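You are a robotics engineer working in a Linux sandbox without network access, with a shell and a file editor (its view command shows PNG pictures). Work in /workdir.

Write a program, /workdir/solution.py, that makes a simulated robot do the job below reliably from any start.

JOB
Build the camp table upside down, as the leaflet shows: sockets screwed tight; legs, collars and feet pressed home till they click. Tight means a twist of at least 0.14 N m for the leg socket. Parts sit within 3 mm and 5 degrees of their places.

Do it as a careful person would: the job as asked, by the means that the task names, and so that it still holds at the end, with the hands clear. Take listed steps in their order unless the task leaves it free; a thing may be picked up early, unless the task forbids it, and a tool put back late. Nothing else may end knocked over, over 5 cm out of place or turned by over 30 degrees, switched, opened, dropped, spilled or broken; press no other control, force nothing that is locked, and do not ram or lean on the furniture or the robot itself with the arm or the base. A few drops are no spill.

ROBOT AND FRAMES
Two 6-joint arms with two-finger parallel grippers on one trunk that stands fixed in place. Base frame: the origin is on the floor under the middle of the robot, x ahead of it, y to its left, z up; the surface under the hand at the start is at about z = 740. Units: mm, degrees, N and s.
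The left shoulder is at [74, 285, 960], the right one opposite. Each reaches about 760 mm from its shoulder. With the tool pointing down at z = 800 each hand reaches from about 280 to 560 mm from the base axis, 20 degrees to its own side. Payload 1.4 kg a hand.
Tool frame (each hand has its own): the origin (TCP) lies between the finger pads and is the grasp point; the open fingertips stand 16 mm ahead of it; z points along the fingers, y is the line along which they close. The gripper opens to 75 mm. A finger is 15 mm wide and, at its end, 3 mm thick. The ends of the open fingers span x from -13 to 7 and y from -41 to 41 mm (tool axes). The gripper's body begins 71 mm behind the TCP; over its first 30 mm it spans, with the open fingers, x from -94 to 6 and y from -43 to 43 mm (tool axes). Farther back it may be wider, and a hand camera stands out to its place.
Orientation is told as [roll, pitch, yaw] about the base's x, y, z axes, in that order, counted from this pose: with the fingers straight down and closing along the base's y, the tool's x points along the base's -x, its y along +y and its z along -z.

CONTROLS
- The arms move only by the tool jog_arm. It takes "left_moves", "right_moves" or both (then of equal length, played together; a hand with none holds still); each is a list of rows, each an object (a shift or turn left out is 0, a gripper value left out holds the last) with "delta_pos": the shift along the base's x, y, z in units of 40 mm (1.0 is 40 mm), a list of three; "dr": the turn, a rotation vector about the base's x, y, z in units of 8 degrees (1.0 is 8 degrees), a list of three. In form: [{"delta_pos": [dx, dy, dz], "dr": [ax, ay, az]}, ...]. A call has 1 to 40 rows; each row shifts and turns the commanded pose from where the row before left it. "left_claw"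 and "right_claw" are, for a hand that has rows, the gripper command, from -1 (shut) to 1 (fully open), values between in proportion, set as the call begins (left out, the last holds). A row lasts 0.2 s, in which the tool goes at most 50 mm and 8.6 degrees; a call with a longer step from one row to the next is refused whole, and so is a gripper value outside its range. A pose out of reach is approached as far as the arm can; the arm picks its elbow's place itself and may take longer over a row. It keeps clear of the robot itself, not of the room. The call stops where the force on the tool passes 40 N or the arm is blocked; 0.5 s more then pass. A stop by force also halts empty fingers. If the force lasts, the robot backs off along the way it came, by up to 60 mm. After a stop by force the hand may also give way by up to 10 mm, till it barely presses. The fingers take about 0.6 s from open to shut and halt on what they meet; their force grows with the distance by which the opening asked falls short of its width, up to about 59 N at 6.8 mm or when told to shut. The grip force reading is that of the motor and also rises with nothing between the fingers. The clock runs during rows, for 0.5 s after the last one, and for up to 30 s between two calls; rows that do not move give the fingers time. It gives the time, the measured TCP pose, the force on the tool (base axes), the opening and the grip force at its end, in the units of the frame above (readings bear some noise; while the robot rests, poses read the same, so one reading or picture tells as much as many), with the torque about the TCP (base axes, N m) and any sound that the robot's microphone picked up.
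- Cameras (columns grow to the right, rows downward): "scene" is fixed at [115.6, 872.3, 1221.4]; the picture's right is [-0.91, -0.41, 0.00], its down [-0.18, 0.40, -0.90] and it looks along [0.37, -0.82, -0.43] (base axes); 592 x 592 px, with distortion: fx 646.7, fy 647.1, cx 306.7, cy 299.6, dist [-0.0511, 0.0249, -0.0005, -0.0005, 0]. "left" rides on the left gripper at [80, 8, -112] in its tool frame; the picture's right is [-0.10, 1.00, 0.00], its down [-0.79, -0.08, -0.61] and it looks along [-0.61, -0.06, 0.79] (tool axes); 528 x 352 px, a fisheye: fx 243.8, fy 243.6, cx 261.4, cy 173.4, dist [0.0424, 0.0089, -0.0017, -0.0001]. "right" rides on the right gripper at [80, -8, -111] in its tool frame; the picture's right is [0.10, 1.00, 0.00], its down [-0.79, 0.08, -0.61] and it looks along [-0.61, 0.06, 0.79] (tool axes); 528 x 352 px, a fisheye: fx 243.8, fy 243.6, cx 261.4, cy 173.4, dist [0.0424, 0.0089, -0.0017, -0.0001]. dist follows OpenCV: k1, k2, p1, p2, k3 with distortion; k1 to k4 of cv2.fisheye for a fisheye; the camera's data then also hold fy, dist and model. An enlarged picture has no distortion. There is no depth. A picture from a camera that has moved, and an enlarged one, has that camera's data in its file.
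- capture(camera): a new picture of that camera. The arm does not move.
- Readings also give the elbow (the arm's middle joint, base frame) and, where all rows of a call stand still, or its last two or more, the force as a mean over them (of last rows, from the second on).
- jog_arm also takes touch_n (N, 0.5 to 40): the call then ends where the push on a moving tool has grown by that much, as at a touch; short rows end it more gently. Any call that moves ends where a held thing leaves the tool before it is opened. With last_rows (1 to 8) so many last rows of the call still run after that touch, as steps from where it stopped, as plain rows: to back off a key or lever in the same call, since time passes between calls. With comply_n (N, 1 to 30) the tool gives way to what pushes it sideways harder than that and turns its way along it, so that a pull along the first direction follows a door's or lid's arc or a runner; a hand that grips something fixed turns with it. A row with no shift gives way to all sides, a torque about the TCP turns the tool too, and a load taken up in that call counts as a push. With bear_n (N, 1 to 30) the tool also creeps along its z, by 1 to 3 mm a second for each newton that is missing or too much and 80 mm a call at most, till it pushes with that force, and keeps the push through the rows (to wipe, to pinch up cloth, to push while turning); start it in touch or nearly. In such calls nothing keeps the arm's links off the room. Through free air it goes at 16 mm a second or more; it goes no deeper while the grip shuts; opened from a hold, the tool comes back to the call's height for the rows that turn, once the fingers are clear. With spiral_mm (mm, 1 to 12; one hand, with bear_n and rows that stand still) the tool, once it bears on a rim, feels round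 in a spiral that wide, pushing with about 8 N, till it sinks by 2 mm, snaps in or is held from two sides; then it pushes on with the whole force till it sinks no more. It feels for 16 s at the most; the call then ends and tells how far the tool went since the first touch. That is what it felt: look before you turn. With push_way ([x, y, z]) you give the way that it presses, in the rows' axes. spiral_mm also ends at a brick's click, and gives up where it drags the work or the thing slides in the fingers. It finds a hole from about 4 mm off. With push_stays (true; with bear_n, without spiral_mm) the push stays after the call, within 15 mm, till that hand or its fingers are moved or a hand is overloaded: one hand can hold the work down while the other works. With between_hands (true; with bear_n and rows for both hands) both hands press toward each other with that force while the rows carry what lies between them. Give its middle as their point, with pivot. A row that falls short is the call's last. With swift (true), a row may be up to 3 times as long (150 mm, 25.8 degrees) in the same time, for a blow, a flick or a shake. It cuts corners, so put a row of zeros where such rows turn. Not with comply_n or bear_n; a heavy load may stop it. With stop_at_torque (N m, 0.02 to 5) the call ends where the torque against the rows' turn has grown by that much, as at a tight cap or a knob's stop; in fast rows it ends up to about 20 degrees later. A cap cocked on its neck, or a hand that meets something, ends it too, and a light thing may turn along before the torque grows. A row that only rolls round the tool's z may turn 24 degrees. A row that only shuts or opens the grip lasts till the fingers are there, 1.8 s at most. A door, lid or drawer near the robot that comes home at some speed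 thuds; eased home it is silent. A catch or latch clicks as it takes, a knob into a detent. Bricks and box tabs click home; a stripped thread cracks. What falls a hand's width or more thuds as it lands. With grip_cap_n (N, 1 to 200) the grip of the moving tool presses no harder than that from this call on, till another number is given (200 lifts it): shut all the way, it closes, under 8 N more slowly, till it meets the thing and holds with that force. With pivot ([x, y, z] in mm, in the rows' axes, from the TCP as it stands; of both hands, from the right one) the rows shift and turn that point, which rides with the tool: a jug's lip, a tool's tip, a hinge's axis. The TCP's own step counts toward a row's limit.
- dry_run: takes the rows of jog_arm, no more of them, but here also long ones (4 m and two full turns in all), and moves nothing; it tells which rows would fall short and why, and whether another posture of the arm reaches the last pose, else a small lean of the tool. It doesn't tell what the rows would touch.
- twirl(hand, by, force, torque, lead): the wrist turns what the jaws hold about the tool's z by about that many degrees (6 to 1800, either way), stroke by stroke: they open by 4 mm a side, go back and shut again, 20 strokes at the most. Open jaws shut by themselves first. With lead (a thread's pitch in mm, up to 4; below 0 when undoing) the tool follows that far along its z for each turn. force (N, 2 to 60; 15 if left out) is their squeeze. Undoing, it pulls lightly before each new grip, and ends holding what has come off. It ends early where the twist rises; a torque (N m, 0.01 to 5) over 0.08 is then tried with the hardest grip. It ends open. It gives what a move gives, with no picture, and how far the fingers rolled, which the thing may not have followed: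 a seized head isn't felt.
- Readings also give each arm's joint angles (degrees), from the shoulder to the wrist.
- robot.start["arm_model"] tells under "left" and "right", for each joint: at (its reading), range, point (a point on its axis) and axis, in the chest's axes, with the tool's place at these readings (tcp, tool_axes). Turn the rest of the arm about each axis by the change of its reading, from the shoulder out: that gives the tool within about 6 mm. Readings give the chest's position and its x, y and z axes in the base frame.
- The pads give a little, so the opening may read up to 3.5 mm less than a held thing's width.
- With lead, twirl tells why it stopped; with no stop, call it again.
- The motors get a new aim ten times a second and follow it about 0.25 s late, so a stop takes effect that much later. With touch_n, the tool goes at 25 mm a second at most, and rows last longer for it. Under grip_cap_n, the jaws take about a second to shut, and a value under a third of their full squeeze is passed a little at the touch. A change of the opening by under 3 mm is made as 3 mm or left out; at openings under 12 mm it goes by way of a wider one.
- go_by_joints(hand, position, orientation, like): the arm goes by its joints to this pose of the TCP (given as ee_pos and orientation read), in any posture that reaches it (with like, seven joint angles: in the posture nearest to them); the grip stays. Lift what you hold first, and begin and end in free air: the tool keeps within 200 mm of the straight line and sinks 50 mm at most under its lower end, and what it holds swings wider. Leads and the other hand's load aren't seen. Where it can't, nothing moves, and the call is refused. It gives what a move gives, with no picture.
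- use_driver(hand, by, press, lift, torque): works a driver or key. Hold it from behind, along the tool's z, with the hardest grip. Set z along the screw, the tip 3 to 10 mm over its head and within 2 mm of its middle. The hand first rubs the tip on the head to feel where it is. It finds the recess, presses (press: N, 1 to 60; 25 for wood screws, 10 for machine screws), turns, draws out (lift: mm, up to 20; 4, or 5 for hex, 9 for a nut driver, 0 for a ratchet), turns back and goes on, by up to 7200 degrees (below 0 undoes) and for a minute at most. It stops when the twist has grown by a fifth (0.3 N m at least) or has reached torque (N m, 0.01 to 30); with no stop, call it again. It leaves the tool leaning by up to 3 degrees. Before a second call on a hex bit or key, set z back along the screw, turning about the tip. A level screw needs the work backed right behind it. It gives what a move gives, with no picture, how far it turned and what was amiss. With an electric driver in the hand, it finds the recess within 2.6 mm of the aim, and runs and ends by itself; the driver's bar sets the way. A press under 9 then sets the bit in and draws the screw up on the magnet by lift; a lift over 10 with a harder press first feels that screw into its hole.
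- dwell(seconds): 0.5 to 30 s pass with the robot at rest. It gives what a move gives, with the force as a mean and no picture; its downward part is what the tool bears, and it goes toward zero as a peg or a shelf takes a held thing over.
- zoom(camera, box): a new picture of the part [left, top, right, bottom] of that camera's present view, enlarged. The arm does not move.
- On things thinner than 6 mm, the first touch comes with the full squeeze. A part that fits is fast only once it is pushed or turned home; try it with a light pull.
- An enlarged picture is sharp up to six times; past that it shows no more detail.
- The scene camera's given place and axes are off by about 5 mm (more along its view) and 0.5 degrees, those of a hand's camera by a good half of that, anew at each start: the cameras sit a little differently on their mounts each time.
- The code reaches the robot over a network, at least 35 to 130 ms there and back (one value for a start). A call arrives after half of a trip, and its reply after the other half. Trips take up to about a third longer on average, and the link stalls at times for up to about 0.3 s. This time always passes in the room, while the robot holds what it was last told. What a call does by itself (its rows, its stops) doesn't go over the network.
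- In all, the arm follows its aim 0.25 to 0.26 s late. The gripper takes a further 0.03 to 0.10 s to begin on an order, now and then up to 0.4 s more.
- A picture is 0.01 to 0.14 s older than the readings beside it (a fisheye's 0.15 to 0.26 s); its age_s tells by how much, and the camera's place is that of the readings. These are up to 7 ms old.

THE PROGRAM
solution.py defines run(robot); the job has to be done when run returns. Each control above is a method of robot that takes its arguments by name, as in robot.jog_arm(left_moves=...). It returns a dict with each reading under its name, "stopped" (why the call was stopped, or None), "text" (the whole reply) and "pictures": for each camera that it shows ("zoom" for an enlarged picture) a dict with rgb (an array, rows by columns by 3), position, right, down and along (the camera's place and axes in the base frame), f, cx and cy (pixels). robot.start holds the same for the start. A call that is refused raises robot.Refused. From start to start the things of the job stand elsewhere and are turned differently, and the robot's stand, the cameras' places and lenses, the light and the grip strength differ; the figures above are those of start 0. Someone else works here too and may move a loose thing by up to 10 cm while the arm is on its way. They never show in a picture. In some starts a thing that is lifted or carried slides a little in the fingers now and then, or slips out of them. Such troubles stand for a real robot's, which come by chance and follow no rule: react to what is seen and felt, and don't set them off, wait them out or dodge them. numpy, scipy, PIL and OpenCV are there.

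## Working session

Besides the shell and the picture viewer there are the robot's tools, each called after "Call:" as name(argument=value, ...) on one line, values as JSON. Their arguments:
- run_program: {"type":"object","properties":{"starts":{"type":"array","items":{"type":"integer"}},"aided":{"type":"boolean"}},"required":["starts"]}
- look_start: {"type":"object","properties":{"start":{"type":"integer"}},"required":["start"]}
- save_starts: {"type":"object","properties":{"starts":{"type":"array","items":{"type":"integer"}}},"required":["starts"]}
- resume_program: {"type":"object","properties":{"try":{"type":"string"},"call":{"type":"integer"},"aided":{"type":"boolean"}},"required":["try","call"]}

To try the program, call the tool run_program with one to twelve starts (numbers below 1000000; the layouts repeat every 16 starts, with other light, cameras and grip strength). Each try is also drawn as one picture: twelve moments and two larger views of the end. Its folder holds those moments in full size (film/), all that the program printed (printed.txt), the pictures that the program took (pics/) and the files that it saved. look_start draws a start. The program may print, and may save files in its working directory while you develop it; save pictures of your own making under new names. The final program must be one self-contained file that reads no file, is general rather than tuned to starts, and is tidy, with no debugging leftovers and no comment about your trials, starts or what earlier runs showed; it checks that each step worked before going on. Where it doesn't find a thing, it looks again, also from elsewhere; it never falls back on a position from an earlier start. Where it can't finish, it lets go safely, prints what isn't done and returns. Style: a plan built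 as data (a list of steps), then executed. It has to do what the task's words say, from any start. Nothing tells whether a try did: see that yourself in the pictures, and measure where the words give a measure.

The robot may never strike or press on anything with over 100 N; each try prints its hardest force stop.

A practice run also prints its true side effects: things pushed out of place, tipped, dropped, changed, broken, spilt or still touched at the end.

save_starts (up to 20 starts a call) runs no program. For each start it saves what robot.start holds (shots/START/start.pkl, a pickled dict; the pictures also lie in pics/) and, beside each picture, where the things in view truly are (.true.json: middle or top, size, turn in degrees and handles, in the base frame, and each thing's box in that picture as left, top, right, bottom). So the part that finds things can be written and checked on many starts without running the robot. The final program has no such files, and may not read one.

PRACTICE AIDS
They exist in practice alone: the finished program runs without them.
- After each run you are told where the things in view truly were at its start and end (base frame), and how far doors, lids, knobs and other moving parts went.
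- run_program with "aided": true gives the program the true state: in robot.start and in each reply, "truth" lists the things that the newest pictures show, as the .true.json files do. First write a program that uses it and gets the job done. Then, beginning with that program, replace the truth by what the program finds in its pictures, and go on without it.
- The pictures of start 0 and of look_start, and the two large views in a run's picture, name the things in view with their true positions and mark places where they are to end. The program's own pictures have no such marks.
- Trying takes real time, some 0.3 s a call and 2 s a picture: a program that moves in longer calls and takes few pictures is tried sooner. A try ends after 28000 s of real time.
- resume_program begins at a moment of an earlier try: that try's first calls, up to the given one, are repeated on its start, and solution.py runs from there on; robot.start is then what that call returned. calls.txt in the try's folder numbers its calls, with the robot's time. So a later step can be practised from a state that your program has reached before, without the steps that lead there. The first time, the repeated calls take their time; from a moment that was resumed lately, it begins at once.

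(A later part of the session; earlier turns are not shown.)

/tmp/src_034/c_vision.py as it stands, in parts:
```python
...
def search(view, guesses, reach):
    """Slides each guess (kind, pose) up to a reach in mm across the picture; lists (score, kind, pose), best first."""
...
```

```bash
cd /workdir && python - <<'E'
import re,glob
rows=[]
for f in sorted(glob.glob('runs/03[0-4]_start*/out.txt')):
    L=open(f).read().split('\n');kind=None;cur=None
    for l in L:
        m=re.search(r'perform (\w+( brace)?)/(\d)',l)
        if m: kind=m.group(1)
        m=re.search(r'grasp <foot.*M\((\w+) (ga\d+.) w\d+ (\[[^\]]*\])',l)
        if m: g=m.groups()
        if kind=='foot':
            if re.search(r'\] +seek ',l): cur=[f[5:17],g,0,None]
            elif cur and '. seek' in l: cur[2]+=1;cur[3]=float(re.search(r' w ([\d.]+)',l).group(1))
            elif cur and re.search(r'= (True|False)',l): rows.append((*cur,'True' in l));cur=None
import numpy as np,collections
w=np.array([r[3] for r in rows]);ok=np.array([r[4] for r in rows]);n=np.array([r[2] for r in rows])
for lo in np.arange(18,22.5,0.5):
    s=(w>=lo)&(w<lo+0.5)
    if s.any(): print(lo,s.sum(),ok[s].mean().round(2),n[s&ok].mean().round(1) if (s&ok).any() else '')
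c=collections.defaultdict(list)
for r in rows: c[r[1][1:]].append(r)
for k,v in sorted(c.items()): print(k,len(v),np.mean([r[4] for r in v]).round(2),np.mean([r[3] for r in v]).round(1))
E
grep -n "squeeze" src/b_shapes.py
```

```text
18.5 18 0.0 
19.0 10 0.0 
19.5 4 0.0 
20.5 2 1.0 5.5
21.0 23 1.0 4.9
21.5 122 0.97 5.1
22.0 46 0.89 4.9
('ga10+', '[-1.6  0.  27.6]') 14 1.0 21.7
('ga20+', '[-0.7  0.  24.9]') 1 1.0 21.8
('ga20+', '[-3.2  0.  27.2]') 54 0.83 21.3
('ga30+', '[-3.   0.  29.2]') 8 0.88 21.6
('ga30+', '[-4.7  0.  22.7]') 1 1.0 22.1
('ga30+', '[-4.7  0.  26.5]') 56 0.64 20.9
('ga40+', '[-3.9  0.  27.6]') 2 1.0 21.4
('ga40+', '[-6.1  0.  25.6]') 43 0.88 21.5
('ga40-', '[ 6.1  0.  25.6]') 1 1.0 21.6
('ga50+', '[-7.3  0.  21.5]') 5 0.4 21.7
('ga50+', '[-7.3  0.  25.3]') 38 0.92 21.6
('ga60+', '[-8.2  0.  24. ]') 1 1.0 21.8
('ga70+', '[-8.9  0.  21.5]') 1 1.0 21.4
42:    squeeze: float = 200.0
91:                   [(0, 14, 20.2), (14, 22.7, 23)], [(0, 12.6, 20.2), (15.5, 22, 23)], tilts=(0, 85.4, 180), squeeze=6),
```

```bash
cd /workdir; ls; wc -l src/*; cat build.py; cat dev/lint.py | head -50; diff -rq src /tmp/src_034
```

```text
build.py
dev
pics
runs
shots
solution.py
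src
src_old
start0
survey.py
tile.py
   203 src/a_geo.py
   146 src/b_shapes.py
   400 src/c_vision.py
   174 src/d_belief.py
   250 src/e_arm.py
   239 src/f_world.py
   450 src/g_plan.py
   155 src/h_find.py
   590 src/i_skills.py
  2607 total
"""build.py | build.py dev [run/cp.pkl [until]] [x=dev/file.py]"""
import glob,sys
s=''.join(open(f).read().rstrip('\n')+'\n\n\n' for f in sorted(glob.glob('/workdir/src/[a-z]_*.py'))).rstrip('\n')+'\n'
x=[a[2:] for a in sys.argv if a.startswith('x=')];A=[a for a in sys.argv if not a.startswith('x=')]
if len(A)>1:
    res=A[2] if len(A)>2 else None;until=int(A[3]) if len(A)>3 else None
    s+=open('/workdir/dev/tail.py').read()+f"RESUME={res and '/workdir/runs/'+res!r};UNTIL={until}\n"
    for f in x: s+=open(f).read()
    if res: print([l for l in open('/workdir/runs/'+res.split('/')[0]+'/out.txt') if 'CHECKPOINT '+res.split('/')[1][:-4]+' ' in l])
compile(s,'s','exec');open('/workdir/solution.py','w').write(s)
import ast,builtins,dis,glob,re,types
s=''.join(open(f).read()+'\n' for f in sorted(glob.glob('/workdir/src/[a-z]_*.py')));g={};c=compile(s,'s','exec');exec(c,g)
used=set()
def walk(c):
    for i in dis.get_instructions(c):
        if i.opname in('LOAD_GLOBAL','LOAD_NAME'):
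            used.add(i.argval)
            if i.opname=='LOAD_GLOBAL' and i.argval not in g and not hasattr(builtins,i.argval): print('undefined',i.argval,c.co_name)
    for k in c.co_consts:
        if isinstance(k,types.CodeType): walk(k)
walk(c);print('unused',[n for n in g if n not in used and n[:2]!='__'])
t=ast.parse(s);defs={n.name for n in ast.walk(t) if isinstance(n,ast.FunctionDef)}|{n.attr for n in ast.walk(t) if isinstance(n,ast.Attribute) and isinstance(n.ctx,ast.Store)}|{n.id for n in ast.walk(t) if isinstance(n,ast.Name) and isinstance(n.ctx,ast.Store)}
at={n.attr for n in ast.walk(t) if isinstance(n,ast.Attribute)}
print('no attr',{n.attr for n in ast.walk(t) if isinstance(n,ast.Attribute) and re.search(r'(self|world|arm|belief|part|shape|view|builder)$',ast.unparse(n.value)) and n.attr not in defs})
print('unused methods',[f.name for k in ast.walk(t) if isinstance(k,ast.ClassDef) for f in k.body if isinstance(f,ast.FunctionDef) and f.name not in at and f.name[:2]!='__'])
print('lines',s.count('\n'),'long',[len(l) for l in s.split('\n') if len(l)>130])
```

```bash
cd /workdir; cat src/i_skills.py
```

```text
# ---------------------------------------------------------------- the work

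THREAD, FIRM_TWIST = 1080.0, 0.45
HANDY_RANGE = (335.0, 560.0)
ATTEMPTS = 6


@dataclass(frozen=True)
class Step:
    kind: str
    slot: int
    action: str


class Builder:
    def __init__(self, robot):
        pictures = robot.start["pictures"]
        seats = {hand: inverse(read_pose(robot.start, hand)) @ camera_pose(pictures[hand]) for hand in HANDS}
        self.link, self.belief = Link(robot), Belief(seats)
        self.arms = {hand: Arm(self.link, hand, self.belief) for hand in HANDS}
        self.world = World(self.belief, self.arms)
        self.last_seen, self.surveyed, self.clicks_counted = None, [], 0

    # ---- getting about

    def other(self, arm):
        return self.arms["left" if arm.hand == "right" else "right"]

    def nearer_arm(self, point):
        return self.arms["left" if point[1] > 60 else "right"]

    def travel(self, arm, joints):
        if not self.attempt(self.park, self.other(arm)):
            self.park(arm)
            self.park(self.other(arm))
        self.drive(arm, joints)

    def drive(self, arm, joints):
        part = self.world.held(arm.hand)
        for margin in (18, 12, 7):
            path = find_path(self.world, arm.hand, joints, arm.width, part and (part.kind, part.local), margin)
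            if path is not None:
                return arm.follow(path, 2 * margin)
        raise Setback(f"no clear path for the {arm.hand} arm")

    def park(self, arm, postures=PARKED):
        if norm(arm.joints - postures[arm.hand]) > 8:
            self.drive(arm, postures[arm.hand])

    def back_off(self, arm):
        arm.aim, arm.grasp = arm.reading, None
        arm.slide(self.world.standoff(arm.hand, arm.tool))

    # ---- looking

    def look(self, arm, view=None):
        """Corrects the belief from a picture, a wide one unless given, allowing for the top having been pushed."""
        view, belief = view or arm.capture(), self.belief
        state, covariance = belief.state.copy(), belief.covariance.copy()
        self.world.mask(view)
        for pushed in (0, 5, 15, 15):
            belief.loosen("top", pushed * np.array([0.3, 1, 1]))
            if belief.observe(view, arm.hand, arm.joints):
                return view
            if pushed == 15 and (top := find_top([view], BOARD_HEIGHT)) is not None:
                belief.state[belief.slots["top"]] = top[:3]
        belief.state, belief.covariance = state, covariance
        return view

    def watch(self, arm):
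        """Has the other hand see where this one has pushed the top; returns how far it was turned clockwise."""
        watcher, before = self.other(arm), self.belief.value("top")[0]
        self.belief.loosen("top", [1.5, 3, 3])
        self.look(watcher, watcher.zoom(carry(self.belief.top, block((*-TOP_HALF, 0), (*TOP_HALF, 0)))))
        return before - self.belief.value("top")[0]

    def lookouts(self, arm, targets, distance, count, eyes=(), skip=(), beside=None):
        """Takes a hand's camera to several views of some points and yields each wide picture."""
        eyes = list(eyes)
        for _ in range(count):
            for joints in viewpoints(self.world, arm.hand, targets, distance, eyes, skip, beside)[:3]:
                try:
                    (self.drive if beside else self.travel)(arm, joints)
                except Setback:
                    continue
                view = self.look(arm)
                eyes.append(view.frame[:3, 3])
                yield view
                break

    def close_up(self, arm, points, skip):
        view = arm.zoom(points)
        self.world.mask(view, skip, view.distance(np.mean(points, 0)) + 5)
        return view

    def get_bearings(self):
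        """Finds the top, and calibrates both arms and their cameras against it."""
        scene = self.link.call("capture", camera="scene")["pictures"]["scene"]
        views = [View(scene, camera_pose(scene))] + [arm.capture() for arm in self.arms.values()]
        for arm in self.arms.values():
            if find_top(views, BOARD_HEIGHT) is None:
                arm.follow([WATCHING[arm.hand]], 20)
                views.append(arm.capture())
        if (top := find_top(views, BOARD_HEIGHT)) is None:
            raise Setback("the table top can't be found")
        self.belief.begin(top)
        for hand, arm in self.arms.items():
            middle = self.belief.top[:3, 3] + (0, -60 * SIDE[hand], 0)
            fits = [arm.find_fingers() for _ in self.lookouts(arm, [middle], 260, 4)]
            if not any(fit.quality > 0.45 for fit in fits):
                raise Setback(f"the {hand} fingers don't stand out in the pictures")
            self.belief.eyes[hand] = inverse(max(fits, key=lambda fit: fit.quality).frame) @ self.belief.seats[hand]
        if norm((self.belief.top - self.belief.board)[:3, 3]) > 12:
            raise Setback("the pictures of the board and the top don't agree")

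    def missing(self, kinds):
        return [kind for kind in kinds if sum(part.kind == kind for part in self.world.parts) < STOCK[kind]]

    def inspect(self, arm, view, doubts, first=()):
        """Notes the missing parts that a wide picture shows clearly or bears out; adds what may be one to the doubts."""
        world = self.world
        for point, kinds in [*first, *suspects(world, view)][:24]:
            if not self.missing(kinds) or world.room(balls(point, 0)) < 5:
                continue
            close = view if SHAPES[kinds[0]].long else self.close_up(arm, point + block((-44, -44, -12), (44, 44, 20)), ())
            kind, fit = identify(world, close, point, kinds)
            seen = Sighting(kind, fit, shown(close, kind, fit.frame), view.frame[:3, 3])
            overlaps = world.room(np.vstack([carry_balls(fit.frame, part_balls(kind)), balls(seen.middle, 3)])) < -3
            if overlaps or not self.missing([kind]):
                continue
            backers = [other for other in doubts if seen.bears_out(other)]
            if seen.clear or backers:
                world.parts.append(Part(kind))
                world.put(world.parts[-1], max(seen, *backers, seen, key=lambda one: one.fit.quality * one.share).fit.frame)
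            elif fit.quality > 0.45:
                doubts.append(seen)

    def survey(self, kinds):
        """Looks over the table, and again at whatever was in doubt, until all parts of these kinds are known."""
        def look_at(target, eyes=(), first=()):
            eyes = [*eyes, *(eye for place, eye in self.surveyed if norm(place - target) < 50)]
            for arm in (self.nearer_arm(target), self.other(self.nearer_arm(target))):
                for view in self.lookouts(arm, [target], 220, 1, eyes) if self.missing(kinds) else ():
                    self.surveyed.append((target, view.frame[:3, 3]))
                    return self.inspect(arm, view, doubts, first)

        rounds, doubts, checked = [list(carry(self.belief.board, np.c_[some, np.zeros(len(some))])) for some in SURVEY], [], []
        if self.last_seen is not None:
            near, self.last_seen = np.r_[self.last_seen[:2], BOARD_HEIGHT], None
            places = sorted(sum(rounds, [near]), key=lambda place: norm(place - near))
            rounds = [places[:1], places[1:4], places[4:9], places[9:]]
        for places in rounds:
            for place in places:
                look_at(place)
            for _ in range(4):
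                unsure = [one for one in doubts
                          if self.world.room(balls(one.middle, 0)) > 5 and self.missing(LOOKALIKES[one.kind])
                          and sum(norm(one.middle - place) < 25 for place in checked) < 1 + (one.fit.quality > 0.7)]
                if unsure:
                    best = max(unsure, key=lambda one: one.fit.quality * (1 + one.share))
                    checked.append(best.middle)
                    eyes = [one.eye for one in doubts if norm(one.middle - best.middle) < 25]
                    look_at(best.middle, eyes, [(best.middle, LOOKALIKES[best.kind])])

    def remeasure(self, arm, part):
        """Measures a part again from where the camera is; returns whether it was seen well."""
        world, shape = self.world, SHAPES[part.kind]
        around = carry(world.frame(part), shape.vertices[::12])
        around = np.vstack([around + step for step in block((-9, -9, -4), (9, 9, 4 if part.slot is None else 25))])
        view = self.close_up(arm, around, [part] + (part.slot is not None) * world.stack(part))
        fit = refit(world, view, part)
        seen = fit.quality > FAIR_FIT[part.kind] - 0.12 and shown(view, part.kind, fit.frame) > 0.25
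        if seen:
            world.put(part, fit.frame)
        return seen

    def confirm(self, arm, part):
        """Makes sure with a hand's camera, from several sides if need be, that a part is in its place; else forgets it."""
        world = self.world
        self.belief.loosen("top", [1, 2, 2])
        here = [self.look(arm)] * int(in_view(carry(inverse(arm.tool), [world.middle(part)]), arm.width)[0])
        views = self.lookouts(arm, [world.middle(part)], 220, 2, [view.frame[:3, 3] for view in here], world.stack(part))
        if not any(self.remeasure(arm, part) for _ in itertools.chain(here, views)):
            self.last_seen = world.middle(part) if self.last_seen is None else self.last_seen
            world.parts.remove(part)
            raise Setback(f"a {part.kind} isn't where it should be")

    def measure_hold(self, arm, part):
        """Measures how a part sits in the fingers, where it may have slid or swung; returns whether it was seen well."""
        shape, tool, before = SHAPES[part.kind], arm.tool, self.world.frame(part)
        view = self.close_up(arm, carry(before, shape.vertices[::12]), [part])
        covariance = doubt([0.3, 3, 0.3], [0.7, 0.3, 0.7], tool[:3, :3]) + doubt(0, [0, 0, 2.5])
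        fit = fit_shape([view], shape.pieces, before, covariance, inverse(part.local)[:3, 3])
        fit = unless_slipped(fit, [view], shape, tool, part.local)
        self.world.put(part, fit.frame, arm.hand)
        return fit.quality > 0.45

    def gauge(self, arm, part, supports):
        """Measures a held part against what it goes on, with the other hand's camera as a second eye.

        Returns the covariance of its least certain opening's place, seen from above.
        """
        world, shape, shots = self.world, SHAPES[part.kind], []

        def shoot(viewer):
            for support in supports:
                if in_view(carry(inverse(viewer.tool), [world.mouth(support)]), viewer.width)[0]:
                    around = world.mouth(support) + block((-20, -20, -20), (20, 20, 45))
                    shots.append((self.close_up(viewer, around, [part, *world.stack(support)]), support))

        mouths = np.array([world.mouth(support) for support in supports])
        eyes = [carry(arm.tool, EYE[:3, 3])] if in_view(carry(inverse(arm.tool), mouths), arm.width).any() else []
        fit = covariance = None
        for k, wide in enumerate(self.lookouts(self.other(arm), mouths, 230, 4, eyes, [part, *supports], arm)):
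            for viewer in [self.other(arm)] + [arm] * (k == 0):
                shoot(viewer)
            views = []
            for view, support in shots:
                found = anchored(view.without(shape.pieces, world.frame(part), 3), SHAPES[support.kind], world.frame(support))
                if found:
                    found.hidden = view.hidden
                    views.append(found)
            guesses = [arm.tool @ spin(EY, swing) @ part.local for swing in ((0, -4, 4, -8, 8) if shape.long else (0,))]
            fit = fit_eyes(views, shape, guesses[0]) if shape.rod else best_fit(views, shape.pieces, guesses, doubt(1.5, 2.5))
            fit = unless_slipped(fit, views, shape, arm.tool, part.local)
            covariance = max((fit.scatter(opening) for opening in shape.openings), key=np.trace)
            repeated = k > 0 and any(angle(eye - mouths.mean(0), wide.frame[:3, 3] - mouths.mean(0)) < 10 for eye in eyes)
            if fit.quality > 0.5 and (np.linalg.eigvalsh(covariance)[-1] < (0.55 + 0.15 * k) ** 2 or repeated):
                break
            eyes.append(wide.frame[:3, 3])
        if fit is not None and fit.quality > 0.45:
            world.put(part, fit.frame, arm.hand)
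            return covariance
        if not self.measure_hold(arm, part):
            raise Setback(f"the {part.kind} can't be made out in the fingers")
        return 3.0 * np.eye(2)

    # ---- handling

    def grasp(self, part, move):
        """Comes up to a part, measures it again if it is loose, and closes the fingers on it."""
        def turned_over():
            return norm(twist_between(planned, world.frame(part))[:3]) > 20

        arm, grasp, world, planned = self.arms[move.hand], move.grasp, self.world, self.world.frame(part)
        arm.grip(grasp.opening)
        standoff = inverse(planned) @ world.standoff(arm.hand, planned @ move.pick)
        for doubted in (False, True):
            self.travel(arm, self.belief.joints_for(arm.hand, world.frame(part) @ standoff))
            self.look(arm)
            if part.slot is not None or self.remeasure(arm, part) or doubted:
                break
            self.confirm(arm, part)
            if turned_over():
                break
        tool = world.frame(part) @ move.pick
        joints = self.belief.joints_for(arm.hand, tool)[None]
        gap = world.gaps(world.obstacles(arm.hand, [part]), arm.hand, joints, grasp.opening)
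        if turned_over() or gap < 0 or joint_room(joints) < 1:
            raise Outdated(f"the {part.kind} needs another grip where it lies now")
        arm.grasp = grasp
        arm.slide(world.frame(part) @ standoff @ shift(z=14), 2.5)
        arm.slide(tool, 1.5)
        part.refuge = (part.base, part.local, part.slot)
        part.base, part.local = arm.hand, inverse(grasp.frame)
        arm.pinch(SHAPES[part.kind].squeeze)
        part.local = shift(*(inverse(arm.tool) @ tool)[:3, 3] * (1, 0, 1)) @ part.local
        return arm

    def hold_of(self, arm, part):
        return [replace(arm.grasp, frame=inverse(part.local))]

    def hover(self, arm, part, stance):
        """Carries a held part to over a stance; returns the tool's pose as a function of the part's height above it."""
        world = self.world
        options = (Stance(world, part, world.frame(stance), supports=stance.supports, force=stance.force, spare=spare,
                          choices=self.hold_of(arm, part)).best(arm.hand) for spare in (0, -2.5))
        tool = next((tool for cost, tool in options if np.isfinite(cost)), None)
        if tool is None:
            raise Setback(f"the {part.kind} can't be put there as it is held")
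        local = inverse(world.base(stance.base)) @ tool @ part.local

        def above(height):
            return moved(world.base(stance.base) @ local, height * UP) @ inverse(part.local)

        self.travel(arm, self.belief.joints_for(arm.hand, above(stance.rise)))
        part.refuge = (stance.base, local, stance.supports[0].slot if stance.supports else None)
        self.look(arm)
        self.measure_hold(arm, part)
        arm.slide(above(stance.rise if stance.supports else 5), 2.5 if stance.supports else 2.0)
        return above

    def place(self, arm, part, stance):
        """Lowers a held part into a stance; returns the tool's pose at which it is all down."""
        above = self.hover(arm, part, stance)
        if not stance.supports:
            arm.lower(above(0), -1)
            return above(0)
        mouth, stop = stance.rise - HOVER, THREAD / 300 if part.kind == "socket" else -1
        for _ in range(3):
            axis = part.local[:3, 2]
            covariance = self.gauge(arm, part, stance.supports)
            if angle(axis, part.local[:3, 2]) > 12:
                above = self.hover(arm, part, stance)
                covariance = self.gauge(arm, part, stance.supports)
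            arm.slide(above(mouth + 3.5), 1.3)
            mouths = np.array([self.world.mouth(support) for support in stance.supports])
            if arm.seek(above(mouth), mouths, min(6, 0.45 * (mouth - stop)), covariance):
                part.slot = stance.supports[0].slot
                if arm.lower(above(0), stop) < mouth - min(25, (mouth - stop) / 2):
                    return above(0)
            arm.ease()
            arm.slide(above(stance.rise + 10 * bool(SHAPES[part.kind].rod)), 2.5)
            part.slot = None
            self.belief.loosen("top", [0.7, 2, 2])
        raise Setback(f"the {part.kind} didn't go on")

    def release(self, arm, part, frame):
        """Lets go of a part, which comes to rest at this pose, and backs off."""
        arm.ease()
        arm.grip(arm.grasp.opening)
        self.world.put(part, frame)
        self.back_off(arm)

    def carry_out(self, part, move):
        """Picks a part up and lowers it onto the move's target; returns the arm and the tool's pose there."""
        arm = self.grasp(part, move)
        arm.slide(moved(arm.tool, LIFT * UP))
        return arm, self.place(arm, part, move.target)

    def shift_aside(self, part, move):
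        arm, seat = self.carry_out(part, move)
        self.release(arm, part, seat @ part.local)

    def make_room(self, parts):
        """Moves what is in the way of one of some parts that are hard to take, or else gets that part out into the open."""
        for part in parts:
            for other in blockers(self.world, part):
                if moves := route(self.world, other, havens(self.world, other, part)):
                    return self.shift_aside(other, moves[0])
            if move := freeing_move(self.world, part):
                return self.shift_aside(part, move)
        for part in parts:
            self.confirm(self.nearer_arm(self.world.middle(part)), part)
        raise Setback(f"no {parts[0].kind} can be reached")

    def fetch_early(self, plan):
        """Moves the small parts that are at risk to where they are safe and stay within reach."""
        for _ in range(4):
            if parts := at_risk(self.world, plan):
                if not self.attempt(self.make_room, parts):
                    self.recover()

    def goals(self, part, step):
        frame = self.belief.top @ home(step.kind, step.slot)
        supports = [self.world.fitted(*support) for support in supports_of(step.kind, step.slot)]
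        return [Stance(self.world, part, moved(frame, short * UP), supports=supports, force=16 * (step.action == "press"),
                       extra=short / 25) for short in ((0, 20, 40) if step.action == "thread" else (0,))]

    def deliver(self, step):
        """Starts a part on its seat, regripping and making room as needed; ends holding it there."""
        world, target = self.world, (self.belief.top @ home(step.kind, step.slot))[:3, 3]
        order = {part: norm(world.middle(part) - target) + 200 * world.whim * CHANCE.random() for part in world.parts}
        for _ in range(12):
            if not world.loose(step.kind):
                self.survey([step.kind])
            parts = sorted(world.loose(step.kind), key=lambda part: order.get(part, 0))
            if not parts:
                raise Setback(f"no {step.kind} can be found")
            routes = ((part, route(world, part, self.goals(part, step))) for part in parts)
            part, moves = next(((part, moves) for part, moves in routes if moves), (None, []))
            with contextlib.suppress(Outdated):
                if len(moves) == 1:
                    return part, *self.carry_out(part, moves[0])
                if moves:
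                    order[part] = -1
                    self.shift_aside(part, moves[0])
                else:
                    self.make_room(parts)
        raise Setback(f"no grip takes the {step.kind} to its place")

    def left_on(self, step):
        """The part that an earlier attempt has left on its seat, if any."""
        part = self.world.fitted(step.kind, step.slot)
        if part:
            self.confirm(self.nearer_arm(self.world.middle(part)), part)
        return part

    # ---- fastening

    def bring_in_reach(self, arm, part):
        """Drags the top by the socket on a corner that is hard to reach, where that undoes the turn that tightening gives it."""
        corner = self.world.frame(part)[:3, 3]
        way = np.clip(np.clip(corner[0], *HANDY_RANGE) - corner[0], -55, 55) * EX
        if norm(way) > 15 and np.cross(corner - self.belief.top[:3, 3], way)[2] > 0:
            self.belief.drag_top(corner, arm.drag(way))
            self.look(arm)

    def tighten(self, arm, tools):
        """Turns a socket on with the full grip; returns whether the top turned along or the wrist felt a firm stop."""
        arm.slide(tools(0), 2.0)
        arm.pinch()
        along, twists = [], [0.0]
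        for turn in range(8, 37, 4):
            arm.play([arm.pushing(tools(turn), 1.5)])
            twists.append(arm.reply[arm.hand + "_moment"][2])
            along.append(self.watch(arm))
            if tight := along[-1] > 1.5 or sum(along) > 2.3 or min(twists[-2:]) > FIRM_TWIST:
                break
        arm.play([arm.reading_for(tools(turn))], rest=0)
        arm.grip(arm.grasp.opening)
        return tight

    def screw(self, step):
        """Spins a socket down with fingers that slip once it is seated, then tightens it."""
        world, part, seat = self.world, self.left_on(step), home(step.kind, step.slot)
        if part is None:
            part, arm, _ = self.deliver(step)
            self.bring_in_reach(arm, part)
            self.release(arm, part, self.belief.top @ seat @ shift(z=THREAD / 300))
            self.confirm(self.other(arm), part)
        part.local = seat @ shift(z=max(0.0, THREAD - part.turned) / 300)
        origin = world.frame(part)[:3, 3]
        hand, grasp, spins = longest_stroke(world, part, pose(at=origin))
        arm = self.arms[hand]

        def tools(turns):
            return pose(at=world.frame(part)[:3, 3]) @ spin(UP, spins[0] - turns) @ grasp.frame

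        arm.grip(grasp.opening)
        self.travel(arm, self.belief.joints_for(hand, world.standoff(hand, tools(0))))
        self.park(self.other(arm), WATCHING)
        self.look(arm)
        arm.grasp, squeeze, most = grasp, LIGHT_GRIP, part.turned + 2 * THREAD
        while not part.done:
            if part.turned > most:
                raise Setback("the socket doesn't get tight")
            arm.slide(tools(0), 2.0)
            arm.pinch(squeeze)
            run = np.linspace(0, spins[0] - spins[-1], 2 + int((spins[0] - spins[-1]) / 7.5))
            homeward = np.clip(0.6 * (origin - world.frame(part)[:3, 3]), -4, 4) * (1, 1, 0)
            turned = arm.twist(moved(tools(run), np.outer(run / run[-1], homeward)))
            arm.grip(grasp.opening)
            part.turned += turned
            part.local = seat @ shift(z=max(0.0, THREAD - part.turned) / 300)
            self.watch(arm)
            arm.play(arm.reading_for(tools(run[run < turned + 4][::-1])))
            if part.turned > THREAD + 60:
                part.done, squeeze = self.tighten(arm, tools), min(squeeze + 2, 2 * LIGHT_GRIP)
        self.back_off(arm)

    def press(self, step):
        """Presses a part home, harder and harder till it clicks."""
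        part = self.left_on(step)
        if part is None:
            part, arm, seat = self.deliver(step)
        else:
            arm = self.grasp(part, firmest_move(self.world, part))
            seat = arm.tool
        if SHAPES[part.kind].squeeze < FIRM_GRIP:
            arm.pinch(FIRM_GRIP)
        if self.link.clicks == self.clicks_counted:
            arm.press(seat, TRAVEL[part.kind])
        astray = arm.holding and arm.strayed(seat)
        arm.ease()
        part.done = self.link.clicks > self.clicks_counted
        if astray and not part.done:
            arm.slide(moved(arm.tool, (TRAVEL[part.kind] + LIFT) * UP))
            part.slot = None
            raise Setback(f"the {part.kind} slid off its seat")
        self.release(arm, part, self.belief.top @ home(step.kind, step.slot))
        if not part.done:
            raise Setback(f"the {part.kind} didn't click")

    def thread(self, step):
        """Slides a brace down two legs."""
        world, part, seat = self.world, self.left_on(step), home(step.kind, step.slot)

        def stuck():
            return carry(inverse(seat) @ part.local, SHAPES[part.kind].openings)[:, 2].max() > 6

        if part is None or stuck():
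            if part is None:
                part, arm, _ = self.deliver(step)
            else:
                arm = self.grasp(part, firmest_move(world, part))
                tool = self.belief.top @ seat @ inverse(part.local)
                if arm.lower(tool, -1) > 6:
                    arm.slide(moved(tool, (TRAVEL[part.kind] + LIFT) * UP), 4.0)
                    part.slot = None
                    self.place(arm, part, self.goals(part, step)[0])
            self.release(arm, part, self.belief.top @ seat)
            self.confirm(self.other(arm), part)
            if stuck():
                raise Setback(f"the {part.kind} is stuck on the legs")
        part.local, part.done = seat, True

    # ---- the whole job

    def put_away(self, arm, part):
        """Sets a held part down in the handiest place, if need be just as it is held."""
        world, hold, frame = self.world, self.hold_of(arm, part), self.world.frame(part)
        options = list(stages(world, part, world.middle(part), hold))
        for spot in free_spots(world, part, [world.middle(part)] * 3):
            down = world.rest(part.kind, moved(frame, spot - world.middle(part)))
            options += [Stance(world, part, moved(down, fall * UP), extra=3 + fall, choices=hold) for fall in (0, 5)]
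        stance = min(options, key=lambda stance: stance.best(arm.hand)[0] + world.whim * CHANCE.random())
        self.release(arm, part, self.place(arm, part, stance) @ part.local)

    def free_hand(self, arm):
        """Has a hand let go of what it holds, or see where that has got to if it has slipped out."""
        part = self.world.held(arm.hand)
        arm.ease()
        if part and not arm.holding:
            self.last_seen = self.world.middle(part)
            part.base, part.local, part.slot = part.refuge
            self.release(arm, part, self.world.frame(part))
            self.confirm(arm, part)
        elif part and part.slot is None:
            self.attempt(arm.slide, moved(arm.tool, 25 * UP))
            self.put_away(arm, part)
        elif part:
            self.release(arm, part, self.world.frame(part))
        elif arm.grasp:
            arm.grip(arm.grasp.opening)
            self.back_off(arm)

    def recover(self):
        """Frees both hands after a setback, sees where the top is, and looks for what has gone missing."""
        for arm in list(self.arms.values()) * 4:
            if arm.grasp:
                self.attempt(self.free_hand, arm)
        self.belief.loosen("top", [1.5, 3, 3])
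        middle = self.belief.top[:3, 3]
        list(self.lookouts(self.nearer_arm(middle), [middle], 260, 1))
        if self.last_seen is not None:
            self.attempt(self.survey, STOCK)

    def attempt(self, action, *arguments):
        """Tells whether an action went through; a fit that breaks down counts as a setback too."""
        try:
            action(*arguments)
        except (Setback, ValueError) as setback:
            print(f"Setback: {setback}.")
            return False
        return True

    def perform(self, step):
        self.clicks_counted = self.link.clicks
        getattr(self, step.action)(step)

    def build(self, plan):
        """Works through the plan, kind by kind; a step that fails is put off and tried another way."""
        for kind, steps in itertools.groupby(plan, lambda step: step.kind):
            if kind not in TOPPINGS:
                self.fetch_early(plan)
            waiting = [(step, 0) for step in steps]
            while waiting:
                step, failures = waiting.pop(0)
                if failures == ATTEMPTS:
                    return
                self.world.whim = 0.4 * failures
                if not self.attempt(self.perform, step):
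                    waiting.append((step, failures + 1))
                    self.recover()

    def finish(self, plan):
        """Takes the hands out of the way and tells what isn't done."""
        for arm in self.arms.values():
            if not self.world.held(arm.hand):
                self.attempt(self.park, arm)
        undone = [step for step in plan if not getattr(self.world.fitted(step.kind, step.slot), "done", False)]
        names = ", ".join(f"{step.kind} at corner {step.slot}" for step in undone)
        print(f"Not done: {names}." if undone else "The table is built.")


PLAN = ([Step("socket", slot, "screw") for slot in (1, 0, 2, 3)]
        + [Step("leg", slot, "press") for slot in (1, 0, 3, 2)]
        + [Step("long brace", slot, "thread") for slot in (0, 2)]
        + [Step("short brace", slot, "thread") for slot in (0, 1)]
        + [Step("collar", slot, "press") for slot in (1, 0, 3, 2)]
        + [Step("foot", slot, "press") for slot in (1, 0, 3, 2)])


def run(robot):
    builder = Builder(robot)
    if any(builder.attempt(builder.get_bearings) for _ in range(3)):
        builder.attempt(builder.survey, STOCK)
        builder.build(PLAN)
    builder.finish(PLAN)
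```

```bash
cd /workdir; cat src/e_arm.py; sed -n 1,146p src/b_shapes.py
```

```text
# ---------------------------------------------------------------- driving an arm and its camera

OPEN, BACK_OFF, MOST_LAG = 75.0, 36.0, 88.0
LIGHT_GRIP, FIRM_GRIP = 9.0, 30.0


def read_pose(reply, hand):
    turn = Rotation.from_euler("xyz", reply[hand + "_orientation"], degrees=True).as_matrix()
    return pose(turn @ np.diag([-1.0, 1.0, -1.0]), reply[hand + "_ee_pos"])


def between(start, end, count):
    twist = twist_between(start, end)
    return [nudged(start, twist * k / count) for k in range(1, count + 1)]


class Link:
    """The robot, its newest readings, and how many clicks it has heard."""

    def __init__(self, robot):
        self.robot, self.reply, self.clicks = robot, robot.start, 0

    def call(self, control, **arguments):
        try:
            reply = getattr(self.robot, control)(**arguments)
        except self.robot.Refused as refusal:
            raise Setback(f"{control} was refused: {refusal}") from refusal
        self.reply = {**self.reply, **reply}
        self.clicks += bool(re.search("heard:.*(click|snap)", reply["text"]))
        return reply


class Arm:
    """One arm. Its aim is the pose it would read if nothing pushed on it; its tool pose is the true one."""

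    def __init__(self, link, hand, belief):
        self.link, self.hand, self.belief = link, hand, belief
        self.lens = link.reply["pictures"][hand]
        self.aim, self.lead, self.grasp = self.reading, np.zeros(6), None

    @property
    def reply(self):
        return self.link.reply

    @property
    def reading(self):
        return read_pose(self.reply, self.hand)

    @property
    def joints(self):
        return backward(self.hand, self.reading)

    @property
    def tool(self):
        return self.belief.tool(self.hand, self.joints)

    @property
    def width(self):
        return self.reply[self.hand + "_grip_width"]

    @property
    def holding(self):
        return 0.68 * self.grasp.width < self.width < self.grasp.width + 3

    def play(self, aims, rest=1, **options):
        """Moves the aim through these poses, a row each; every joint is led by what its friction swallows."""
        rows, most = [], np.array([8.5, 49]) * (3 if options.get("swift") else 1)
        for aim in aims:
            span = norm(twist_between(self.aim, aim).reshape(2, 3))
            for step in between(self.aim, aim, 1 + int(max(span / (most - (0.8, 11))))):
                here, there = backward(self.hand, self.aim), backward(self.hand, step)
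                lead = np.clip(self.lead + 6 * (there - here), -JOINT_FRICTION, JOINT_FRICTION)
                twist = (twist_between(self.aim, step)
                         + twist_between(forward(self.hand, there), forward(self.hand, there + lead))
                         - twist_between(forward(self.hand, here), forward(self.hand, here + self.lead)))
                count = 1 + int(max(norm(twist.reshape(2, 3)) / most))
                rows += [{"delta_pos": (twist[3:] / 40 / count).tolist(), "dr": (twist[:3] / 8 / count).tolist()}] * count
                self.aim, self.lead = step, lead
        rows += [{}] * rest
        for first in range(0, len(rows), 40):
            reply = self.link.call("jog_arm", **{self.hand + "_moves": rows[first:first + 40]}, **options)
            if reply["stopped"] or "hand out of reach" in reply["text"]:
                self.aim, self.lead = self.reading, np.zeros(6)
                raise Stopped(f"the {self.hand} arm was stopped: {reply['stopped'] or 'it can go no farther that way'}")

    def settle(self, goal, within):
        """Corrects for friction and sag till the readings show this pose, or backs off if it is held up."""
        wound = np.zeros(6)
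        for turn in range(7):
            self.aim = self.reading
            error = twist_between(self.aim, goal)
            if (norm(error.reshape(2, 3)) < np.multiply((0.65, 1), within + 0.6 * max(0, turn - 2))).all():
                return
            stuck = norm(error[3:]) > 2.5 and wound[3:] @ unit(error[3:]) > max(8, 2 * norm(error[3:]))
            if stuck or error[5] < -1 and self.reply[self.hand + "_force"][2] > 6:
                self.play([nudged(self.aim, -wound)])
                self.aim = self.reading
                if norm(error[3:]) > within + 4:
                    raise Setback(f"something is in the {self.hand} hand's way")
                return
            self.play([nudged(self.aim, error * (0.7 if turn else 1))])
            wound += error * (0.7 if turn else 1)

    def follow(self, waypoints, pace):
        """Runs through joint angles, at so many mm a row."""
        aims, here = [], self.joints
        for there in waypoints:
            samples = forward(self.hand, np.linspace(here, there, 21))
            steps = twist_between(samples[:-1], samples[1:])
            count = 1 + int(20 * max(norm(steps[:, :3]).max() / 7.4, norm(steps[:, 3:]).max() / pace))
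            aims += list(forward(self.hand, np.linspace(here, there, count + 1)[1:]))
            here = there
        self.aim = self.reading
        self.play(aims)
        self.settle(aims[-1], 6.0)

    def reading_for(self, tool):
        joints = self.belief.joints_for(self.hand, tool)
        if np.min(joint_room(joints)) < -1:
            raise Setback(f"a pose is out of the {self.hand} arm's reach")
        return forward(self.hand, joints)

    def slide(self, tool, within=None, pace=10.0):
        """Moves the tool straight to a true pose, and settles there if a tolerance is given."""
        goal = self.reading_for(tool)
        twist = twist_between(self.aim, goal)
        self.play(between(self.aim, goal, 1 + int(max(norm(twist[:3]) / 5, norm(twist[3:]) / pace))))
        if within:
            self.settle(goal, within)

    def seek(self, tool, mouths, depth, covariance):
        """Lets the held part feel its way, pressing lightly, into the openings that it touches at this pose.

        It feels farther where its place is less certain. A brace with one eye on is swung about that eye.
        """
        local, reach = carry(inverse(tool), mouths), np.linalg.cholesky(covariance + 0.6 * np.eye(2)) / 3.3
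        bias, sunk = np.zeros(6), np.zeros(len(mouths))
        for k in range(13):
            aside = np.r_[max(0, k - 3) * reach @ RING[19 * k % len(RING)], 0]
            hinge, lever = mouths[sunk.argmax()], mouths[sunk.argmin()] - mouths[sunk.argmax()]
            goal = moved(tool, aside)
            if np.ptp(sunk) > 2.5:
                goal = swung(tool, hinge, np.degrees(2 * np.cross(lever, aside)[2] / (lever @ lever)))
            force = min(0.4 * k, 3.5 if sunk.min() > 2 else 1.6)
            self.play([self.pushing(moved(nudged(goal, bias), -3.5 * UP), force)])
            error, sunk = twist_between(self.tool, goal), (mouths - carry(self.tool, local))[:, 2]
            if sunk.min() > depth:
                self.play([self.reading_for(moved(nudged(tool, bias), -(error[5] + 1) * UP))])
                return True
            bias[:5] += np.clip(0.6 * error[:5], -2, 2) * (sunk.max() < 1.5)
        return False

    def lower(self, tool, until, stride=8.0):
        """Goes gently down to a height above this pose, or till it is held up; returns the height reached."""
        aimed = self.aim[2, 3] - self.reading[2, 3] + self.tool[2, 3] - tool[2, 3]
        while True:
            height = self.tool[2, 3] - tool[2, 3]
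            if height < until + 1 or height - aimed > 7 or aimed < until - 4:
                return height
            aimed -= np.clip(aimed - until + 1, 3, stride)
            self.slide(moved(tool, aimed * UP), pace=4)

    def ease(self):
        """Stops pushing."""
        self.play([self.reading])

    def pushing(self, tool, force, way=-UP):
        """The aim at which the tool, held up at this pose, pushes with a force, as far as it can."""
        joints = backward(self.hand, self.reading_for(tool))
        wound = wind_up(self.hand, joints, force * way)
        return forward(self.hand, joints + wound * min(1, MOST_LAG / max(lag(self.hand, joints, force), 1)))

    def drag(self, by):
        """Slides what the fingers hold along the table, with as much force as that takes; returns how far it went."""
        start = self.tool
        for force in np.arange(0, 6, 0.75):
            if (self.tool - start)[:3, 3] @ unit(by) < norm(by) - 4:
                self.play(between(self.aim, self.pushing(moved(start, by), force, unit(by)), 3 if force else 12))
        self.ease()
        return (self.tool - start)[:3, 3] * (1, 1, 0)

    def strayed(self, seat):
        """Whether the tool has got too far below or beside a pose for what it holds to be still on its seat."""
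        off = (self.tool - seat)[:3, 3]
        return off[2] < -15 or norm(off[:2]) > 11

    def press(self, seat, travel):
        """Pushes down harder and harder, then with a short run-up, till something clicks."""
        def level(above):
            return moved(seat, UP * (self.tool[2, 3] - seat[2, 3] + above))

        def worth_pressing():
            return self.link.clicks == clicks and self.holding and not self.strayed(seat)

        clicks, most = self.link.clicks, min(30, MOST_LAG / lag(self.hand, self.joints, 1))
        with contextlib.suppress(Stopped):
            for force in np.linspace(0, most, 2 + int(most / 3))[1:]:
                if worth_pressing():
                    self.play([self.pushing(level(0), force)])
        for run_up in (3, 5, 8, 11, 14):
            if worth_pressing() and run_up + 5 < travel:
                with contextlib.suppress(Stopped):
                    self.ease()
                    self.slide(level(run_up + 3))
                    self.play([self.pushing(moved(seat, -min(2 * run_up, 16) * UP), 0.8 * most)], swift=True)

    def grip(self, width, squeeze=200):
        self.play([], rest=3, grip_cap_n=squeeze, **{self.hand + "_claw": float(np.clip(2 * width / OPEN - 1, -1, 1))})

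    def pinch(self, squeeze=200):
        self.grip(0, squeeze)
        if not self.holding:
            raise Setback(f"the {self.hand} fingers didn't close on the part as they should")

    def twist(self, tools):
        """Turns clockwise through these poses with fingers that may slip; returns the degrees turned."""
        before = self.tool
        try:
            self.play(self.reading_for(tools))
        except Stopped as stop:
            if "left the tool" not in str(stop):
                raise
        return (10 - twist_between(before, self.tool)[2]) % 360 - 10

    def view(self, picture):
        view = View(picture, self.belief.camera(self.hand, self.joints))
        for vertices in hand_pieces(self.width + 1):
            view.hide(carry(self.tool, vertices), 1.5)
        return view

    def capture(self):
        return self.view(self.link.call("capture", camera=self.hand)["pictures"][self.hand])

    def zoom(self, points, margin=8):
        """An enlarged picture that shows these points."""
        camera = self.belief.camera(self.hand, self.joints)
        pixels = lens_pixels(self.lens, carry(inverse(camera), points))
        least = max(45, 60 * self.lens["f"] / norm(np.mean(points, 0) - camera[:3, 3]))
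        size = np.array(self.lens["rgb"].shape[1::-1])
        half = np.minimum(max(least, np.ptp(pixels, axis=0).max() / 2 + margin), size / 2)
        middle = np.clip((pixels.min(0) + pixels.max(0)) / 2, half, size - half)
        box = [int(value) for value in np.r_[middle - half, middle + half]]
        return self.view(self.link.call("zoom", camera=self.hand, box=box)["pictures"]["zoom"])

    def find_fingers(self):
        """Fits the open fingers in their own camera's picture, starting from its nominal seat."""
        tips = [("dark", vertices) for vertices in finger_pieces(self.width, FINGER[:3])]
        view = self.zoom(carry(self.tool, [(7, side * self.width / 2, z) for side in (-1, 1) for z in (16, -20)]))
        view.frame, view.hidden[:] = self.belief.seats[self.hand], 0
        return fit_shape([view], tips, np.eye(4), doubt(0.1, 3))
# ---------------------------------------------------------------- the kit and the hands

# Heights are counted from the board's face, places from the middle of the board or the top.
BOARD_HALF, BOARD_THICK = np.array([155.0, 418.5]), 11.0
BOARD_HEIGHT = 740 + BOARD_THICK
TABLE_LOW, TABLE_HIGH = np.array([-200.0, -620.0]), np.array([450.0, 620.0])
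TOP_HALF, TOP_THICK = np.array([115.0, 160.0]), 6.0
STOCK = {"socket": 4, "leg": 4, "long brace": 2, "short brace": 2, "collar": 4, "foot": 4}
TOPPINGS = ("collar", "foot")
CORNERS = [(85.0, -130.0), (85.0, 130.0), (-85.0, -130.0), (-85.0, 130.0)]
CUPS = [(115.0, -212.0 - 57 * k) for k in range(4)]
CRADLES = [("short brace", 211.0), ("short brace", 269.0), ("long brace", 327.0), ("long brace", 385.0)]
LEAFLET = (shift(170, 0, -BOARD_THICK) @ spin(EY, 25), (0, -235, 0), (200, 235, 340))
RING = np.stack([np.cos(np.arange(48) * math.pi / 24), np.sin(np.arange(48) * math.pi / 24)], -1)


def lathe(material, profile, frame=np.eye(4)):
    """Convex pieces (material, vertices) of a turned shape given as (radius, height) pairs."""
    rings = [carry(frame, np.c_[r * RING, np.full(len(RING), z)]) for r, z in profile]
    return [(material, np.vstack(pair)) for pair in zip(rings, rings[1:])]


def block(low, high):
    return np.array(list(itertools.product(*zip(low, high))), float)


@dataclass
class Shape:
    """Convex pieces for vision, cylinders for collisions, and what matters for gripping it.

    The bands (from, to, diameter) lie along z; in a brace, whose eyes lie a rod's length to each
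    side, along x. The tilts are those in which it rests on a level surface.
    """
    pieces: list
    cylinders: list
    height: float
    bands: list = ()
    rod: float = 0.0
    eyes: list = ()
    symmetries: np.ndarray = field(default_factory=lambda: spin(UP, np.arange(0, 360, 10)))
    tilts: tuple = (0,)
    squeeze: float = 200.0

    @property
    def middle(self):
        return np.array([0, 0, self.height / 2])

    @property
    def long(self):
        return self.rod > 0 or self.height > 50

    @property
    def mouth(self):
        return self.height * UP

    @property
    def openings(self):
        """The middles of the openings that go on first."""
        return np.outer([-1, 1] if self.rod else [0], self.rod * EX)

    @property
    def vertices(self):
        return np.vstack([vertices for _, vertices in self.pieces])


def turned(profiles, steps, bands=(), **more):
    pieces = [piece for material, profile in profiles for piece in lathe(material, profile)]
    cylinders = [((0, 0, low), (0, 0, high), diameter / 2) for low, high, diameter in steps]
    return Shape(pieces, cylinders, steps[-1][1], bands or steps, **more)


def brace_shape(half):
    rod = lathe("steel", [(3.5, z) for z in np.linspace(25 - half, half - 25, 5)], shift(z=5) @ spin(EY, 90))
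    cylinders, eyes = [((25 - half, 0, 5), (half - 25, 0, 5), 3.5)], []
    for end in (-1, 1):
        ring = lathe("dark", [(11.3, 0), (12, 0.7), (12, 9.3), (11.3, 10)], shift(x=end * half))
        eyes.append(ring + [("dark", block((end * (half - 25), -5, 0.5), (end * (half - 11), 5, 9.5)))])
        cylinders.append(((end * half, 0, 0), (end * half, 0, 10), 12))
        cylinders.append(((end * (half - 25), 0, 5), (end * (half - 11), 0, 5), 6))
    return Shape(sum(eyes, rod), cylinders, 10, [(26 - half, half - 26, 7)], half, eyes, spin(UP, [0, 180]))


SHAPES = {
    "socket": turned([("dark", [(14.85, 0), (14.85, 14), (12, 20.3), (12, 39.4), (11.5, 40)])],
                     [(0, 16, 30), (16, 20, 27), (20, 40, 24)], [(0, 14, 30), (20, 40, 24)], tilts=(0, 96.4, 180)),
    "leg": turned([("orange", [(6.5, 0), (8, 1.5), (8, 45), (8, 87.5), (7.5, 88)]),
                   ("steel", [(6, 88), (6, 125), (6, 158), (4.5, 160)])],
                  [(0, 88, 16), (88, 160, 12)], tilts=(90,)),
    "collar": turned([("blue", [(10.4, 0), (11, 0.6), (11, 11.4), (10.4, 12)])], [(0, 12, 22)], tilts=(0, 90)),
    "foot": turned([("rubber", [(10.1, 0), (10.1, 12.6), (11.5, 17.6), (11.5, 21)]), ("cap", [(11.5, 21), (9.8, 22.7)])],
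                   [(0, 14, 20.2), (14, 22.7, 23)], [(0, 12.6, 20.2), (15.5, 22, 23)], tilts=(0, 85.4, 180), squeeze=6),
    "long brace": brace_shape(130),
    "short brace": brace_shape(85),
    "stud": turned([("steel", [(3.9, 0), (3.9, 9.8), (2.8, 11.2)])], [(0, 11.2, 8)]),
    "cup": turned([("steel", [(13, 0), (13, 22)])], [(0, 22, 26)]),
}


def resting(kind, tilt, heading, at):
    """The pose of a part that rests at this tilt, its middle over a point of a level surface."""
    shape = SHAPES[kind]
    frame = spin(UP, heading) @ spin(EY, tilt) @ shift(*-shape.middle)
    return moved(frame, at - UP * carry(frame, shape.vertices)[:, 2].min())


# Cross sections of a finger from its tip back: z, least x, and its thickness at the front and back edges.
FINGER = [(16, -5.6, 2.7, 2.7), (-11.4, -25.4, 7.6, 5), (-35, -39.3, 17.2, 10), (-53, -68, 25, 18), (-63, -94, 26, 22)]
EYE = pose(rotation(-37.6 * EY) @ rotation(90 * UP), (80, 0, -112))
CAMERA_BODY = block((7, -22, -140), (105, 22, -105))


def finger_pieces(width, sections=FINGER):
    """Both fingers as convex pieces in the tool frame."""
    rings = [np.array([(7, 0, z), (x, 0, z), (7, front, z), (x, back, z)]) + [0, width / 2, 0]
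             for z, x, front, back in sections]
    return [np.vstack(pair) * [1, side, 1] for side in (1, -1) for pair in zip(rings, rings[1:])]


def hand_pieces(width):
    half = max(45, width / 2 + 26)
    body = [block((-94, -half, -74), (7, half, -63)), block((-94, -43, -101), (7, 43, -74))]
    body += [vertices for _, vertices in lathe("dark", [(31, -200), (31, -101)], shift(x=-TOOL_OFFSET))]
    return finger_pieces(width) + body


# How far above the top's face the parts belong, and how far they slide onto what they are put on.
LEG_FLOOR = 18.0
SEATS = {"socket": 0, "leg": LEG_FLOOR, "long brace": LEG_FLOOR + 85, "short brace": LEG_FLOOR + 95,
         "collar": LEG_FLOOR + 106, "foot": LEG_FLOOR + 146}
TRAVEL = {kind: {"socket": 11.2, "leg": 40}.get(kind, LEG_FLOOR + 160) - seat for kind, seat in SEATS.items()}


def supports_of(kind, slot):
    """The kinds and slots of what a part is put on."""
    slots = [slot, slot + (1 if kind == "long brace" else 2)] if SHAPES[kind].rod else [slot]
    return [({"socket": "stud", "leg": "socket"}.get(kind, "leg"), k) for k in slots]


def home(kind, slot):
    x, y = CORNERS[slot]
    height = TOP_THICK + SEATS[kind]
    if kind == "long brace":
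        return shift(x, 0, height) @ spin(UP, 90)
    return shift(x * (kind != "short brace"), y, height)
```

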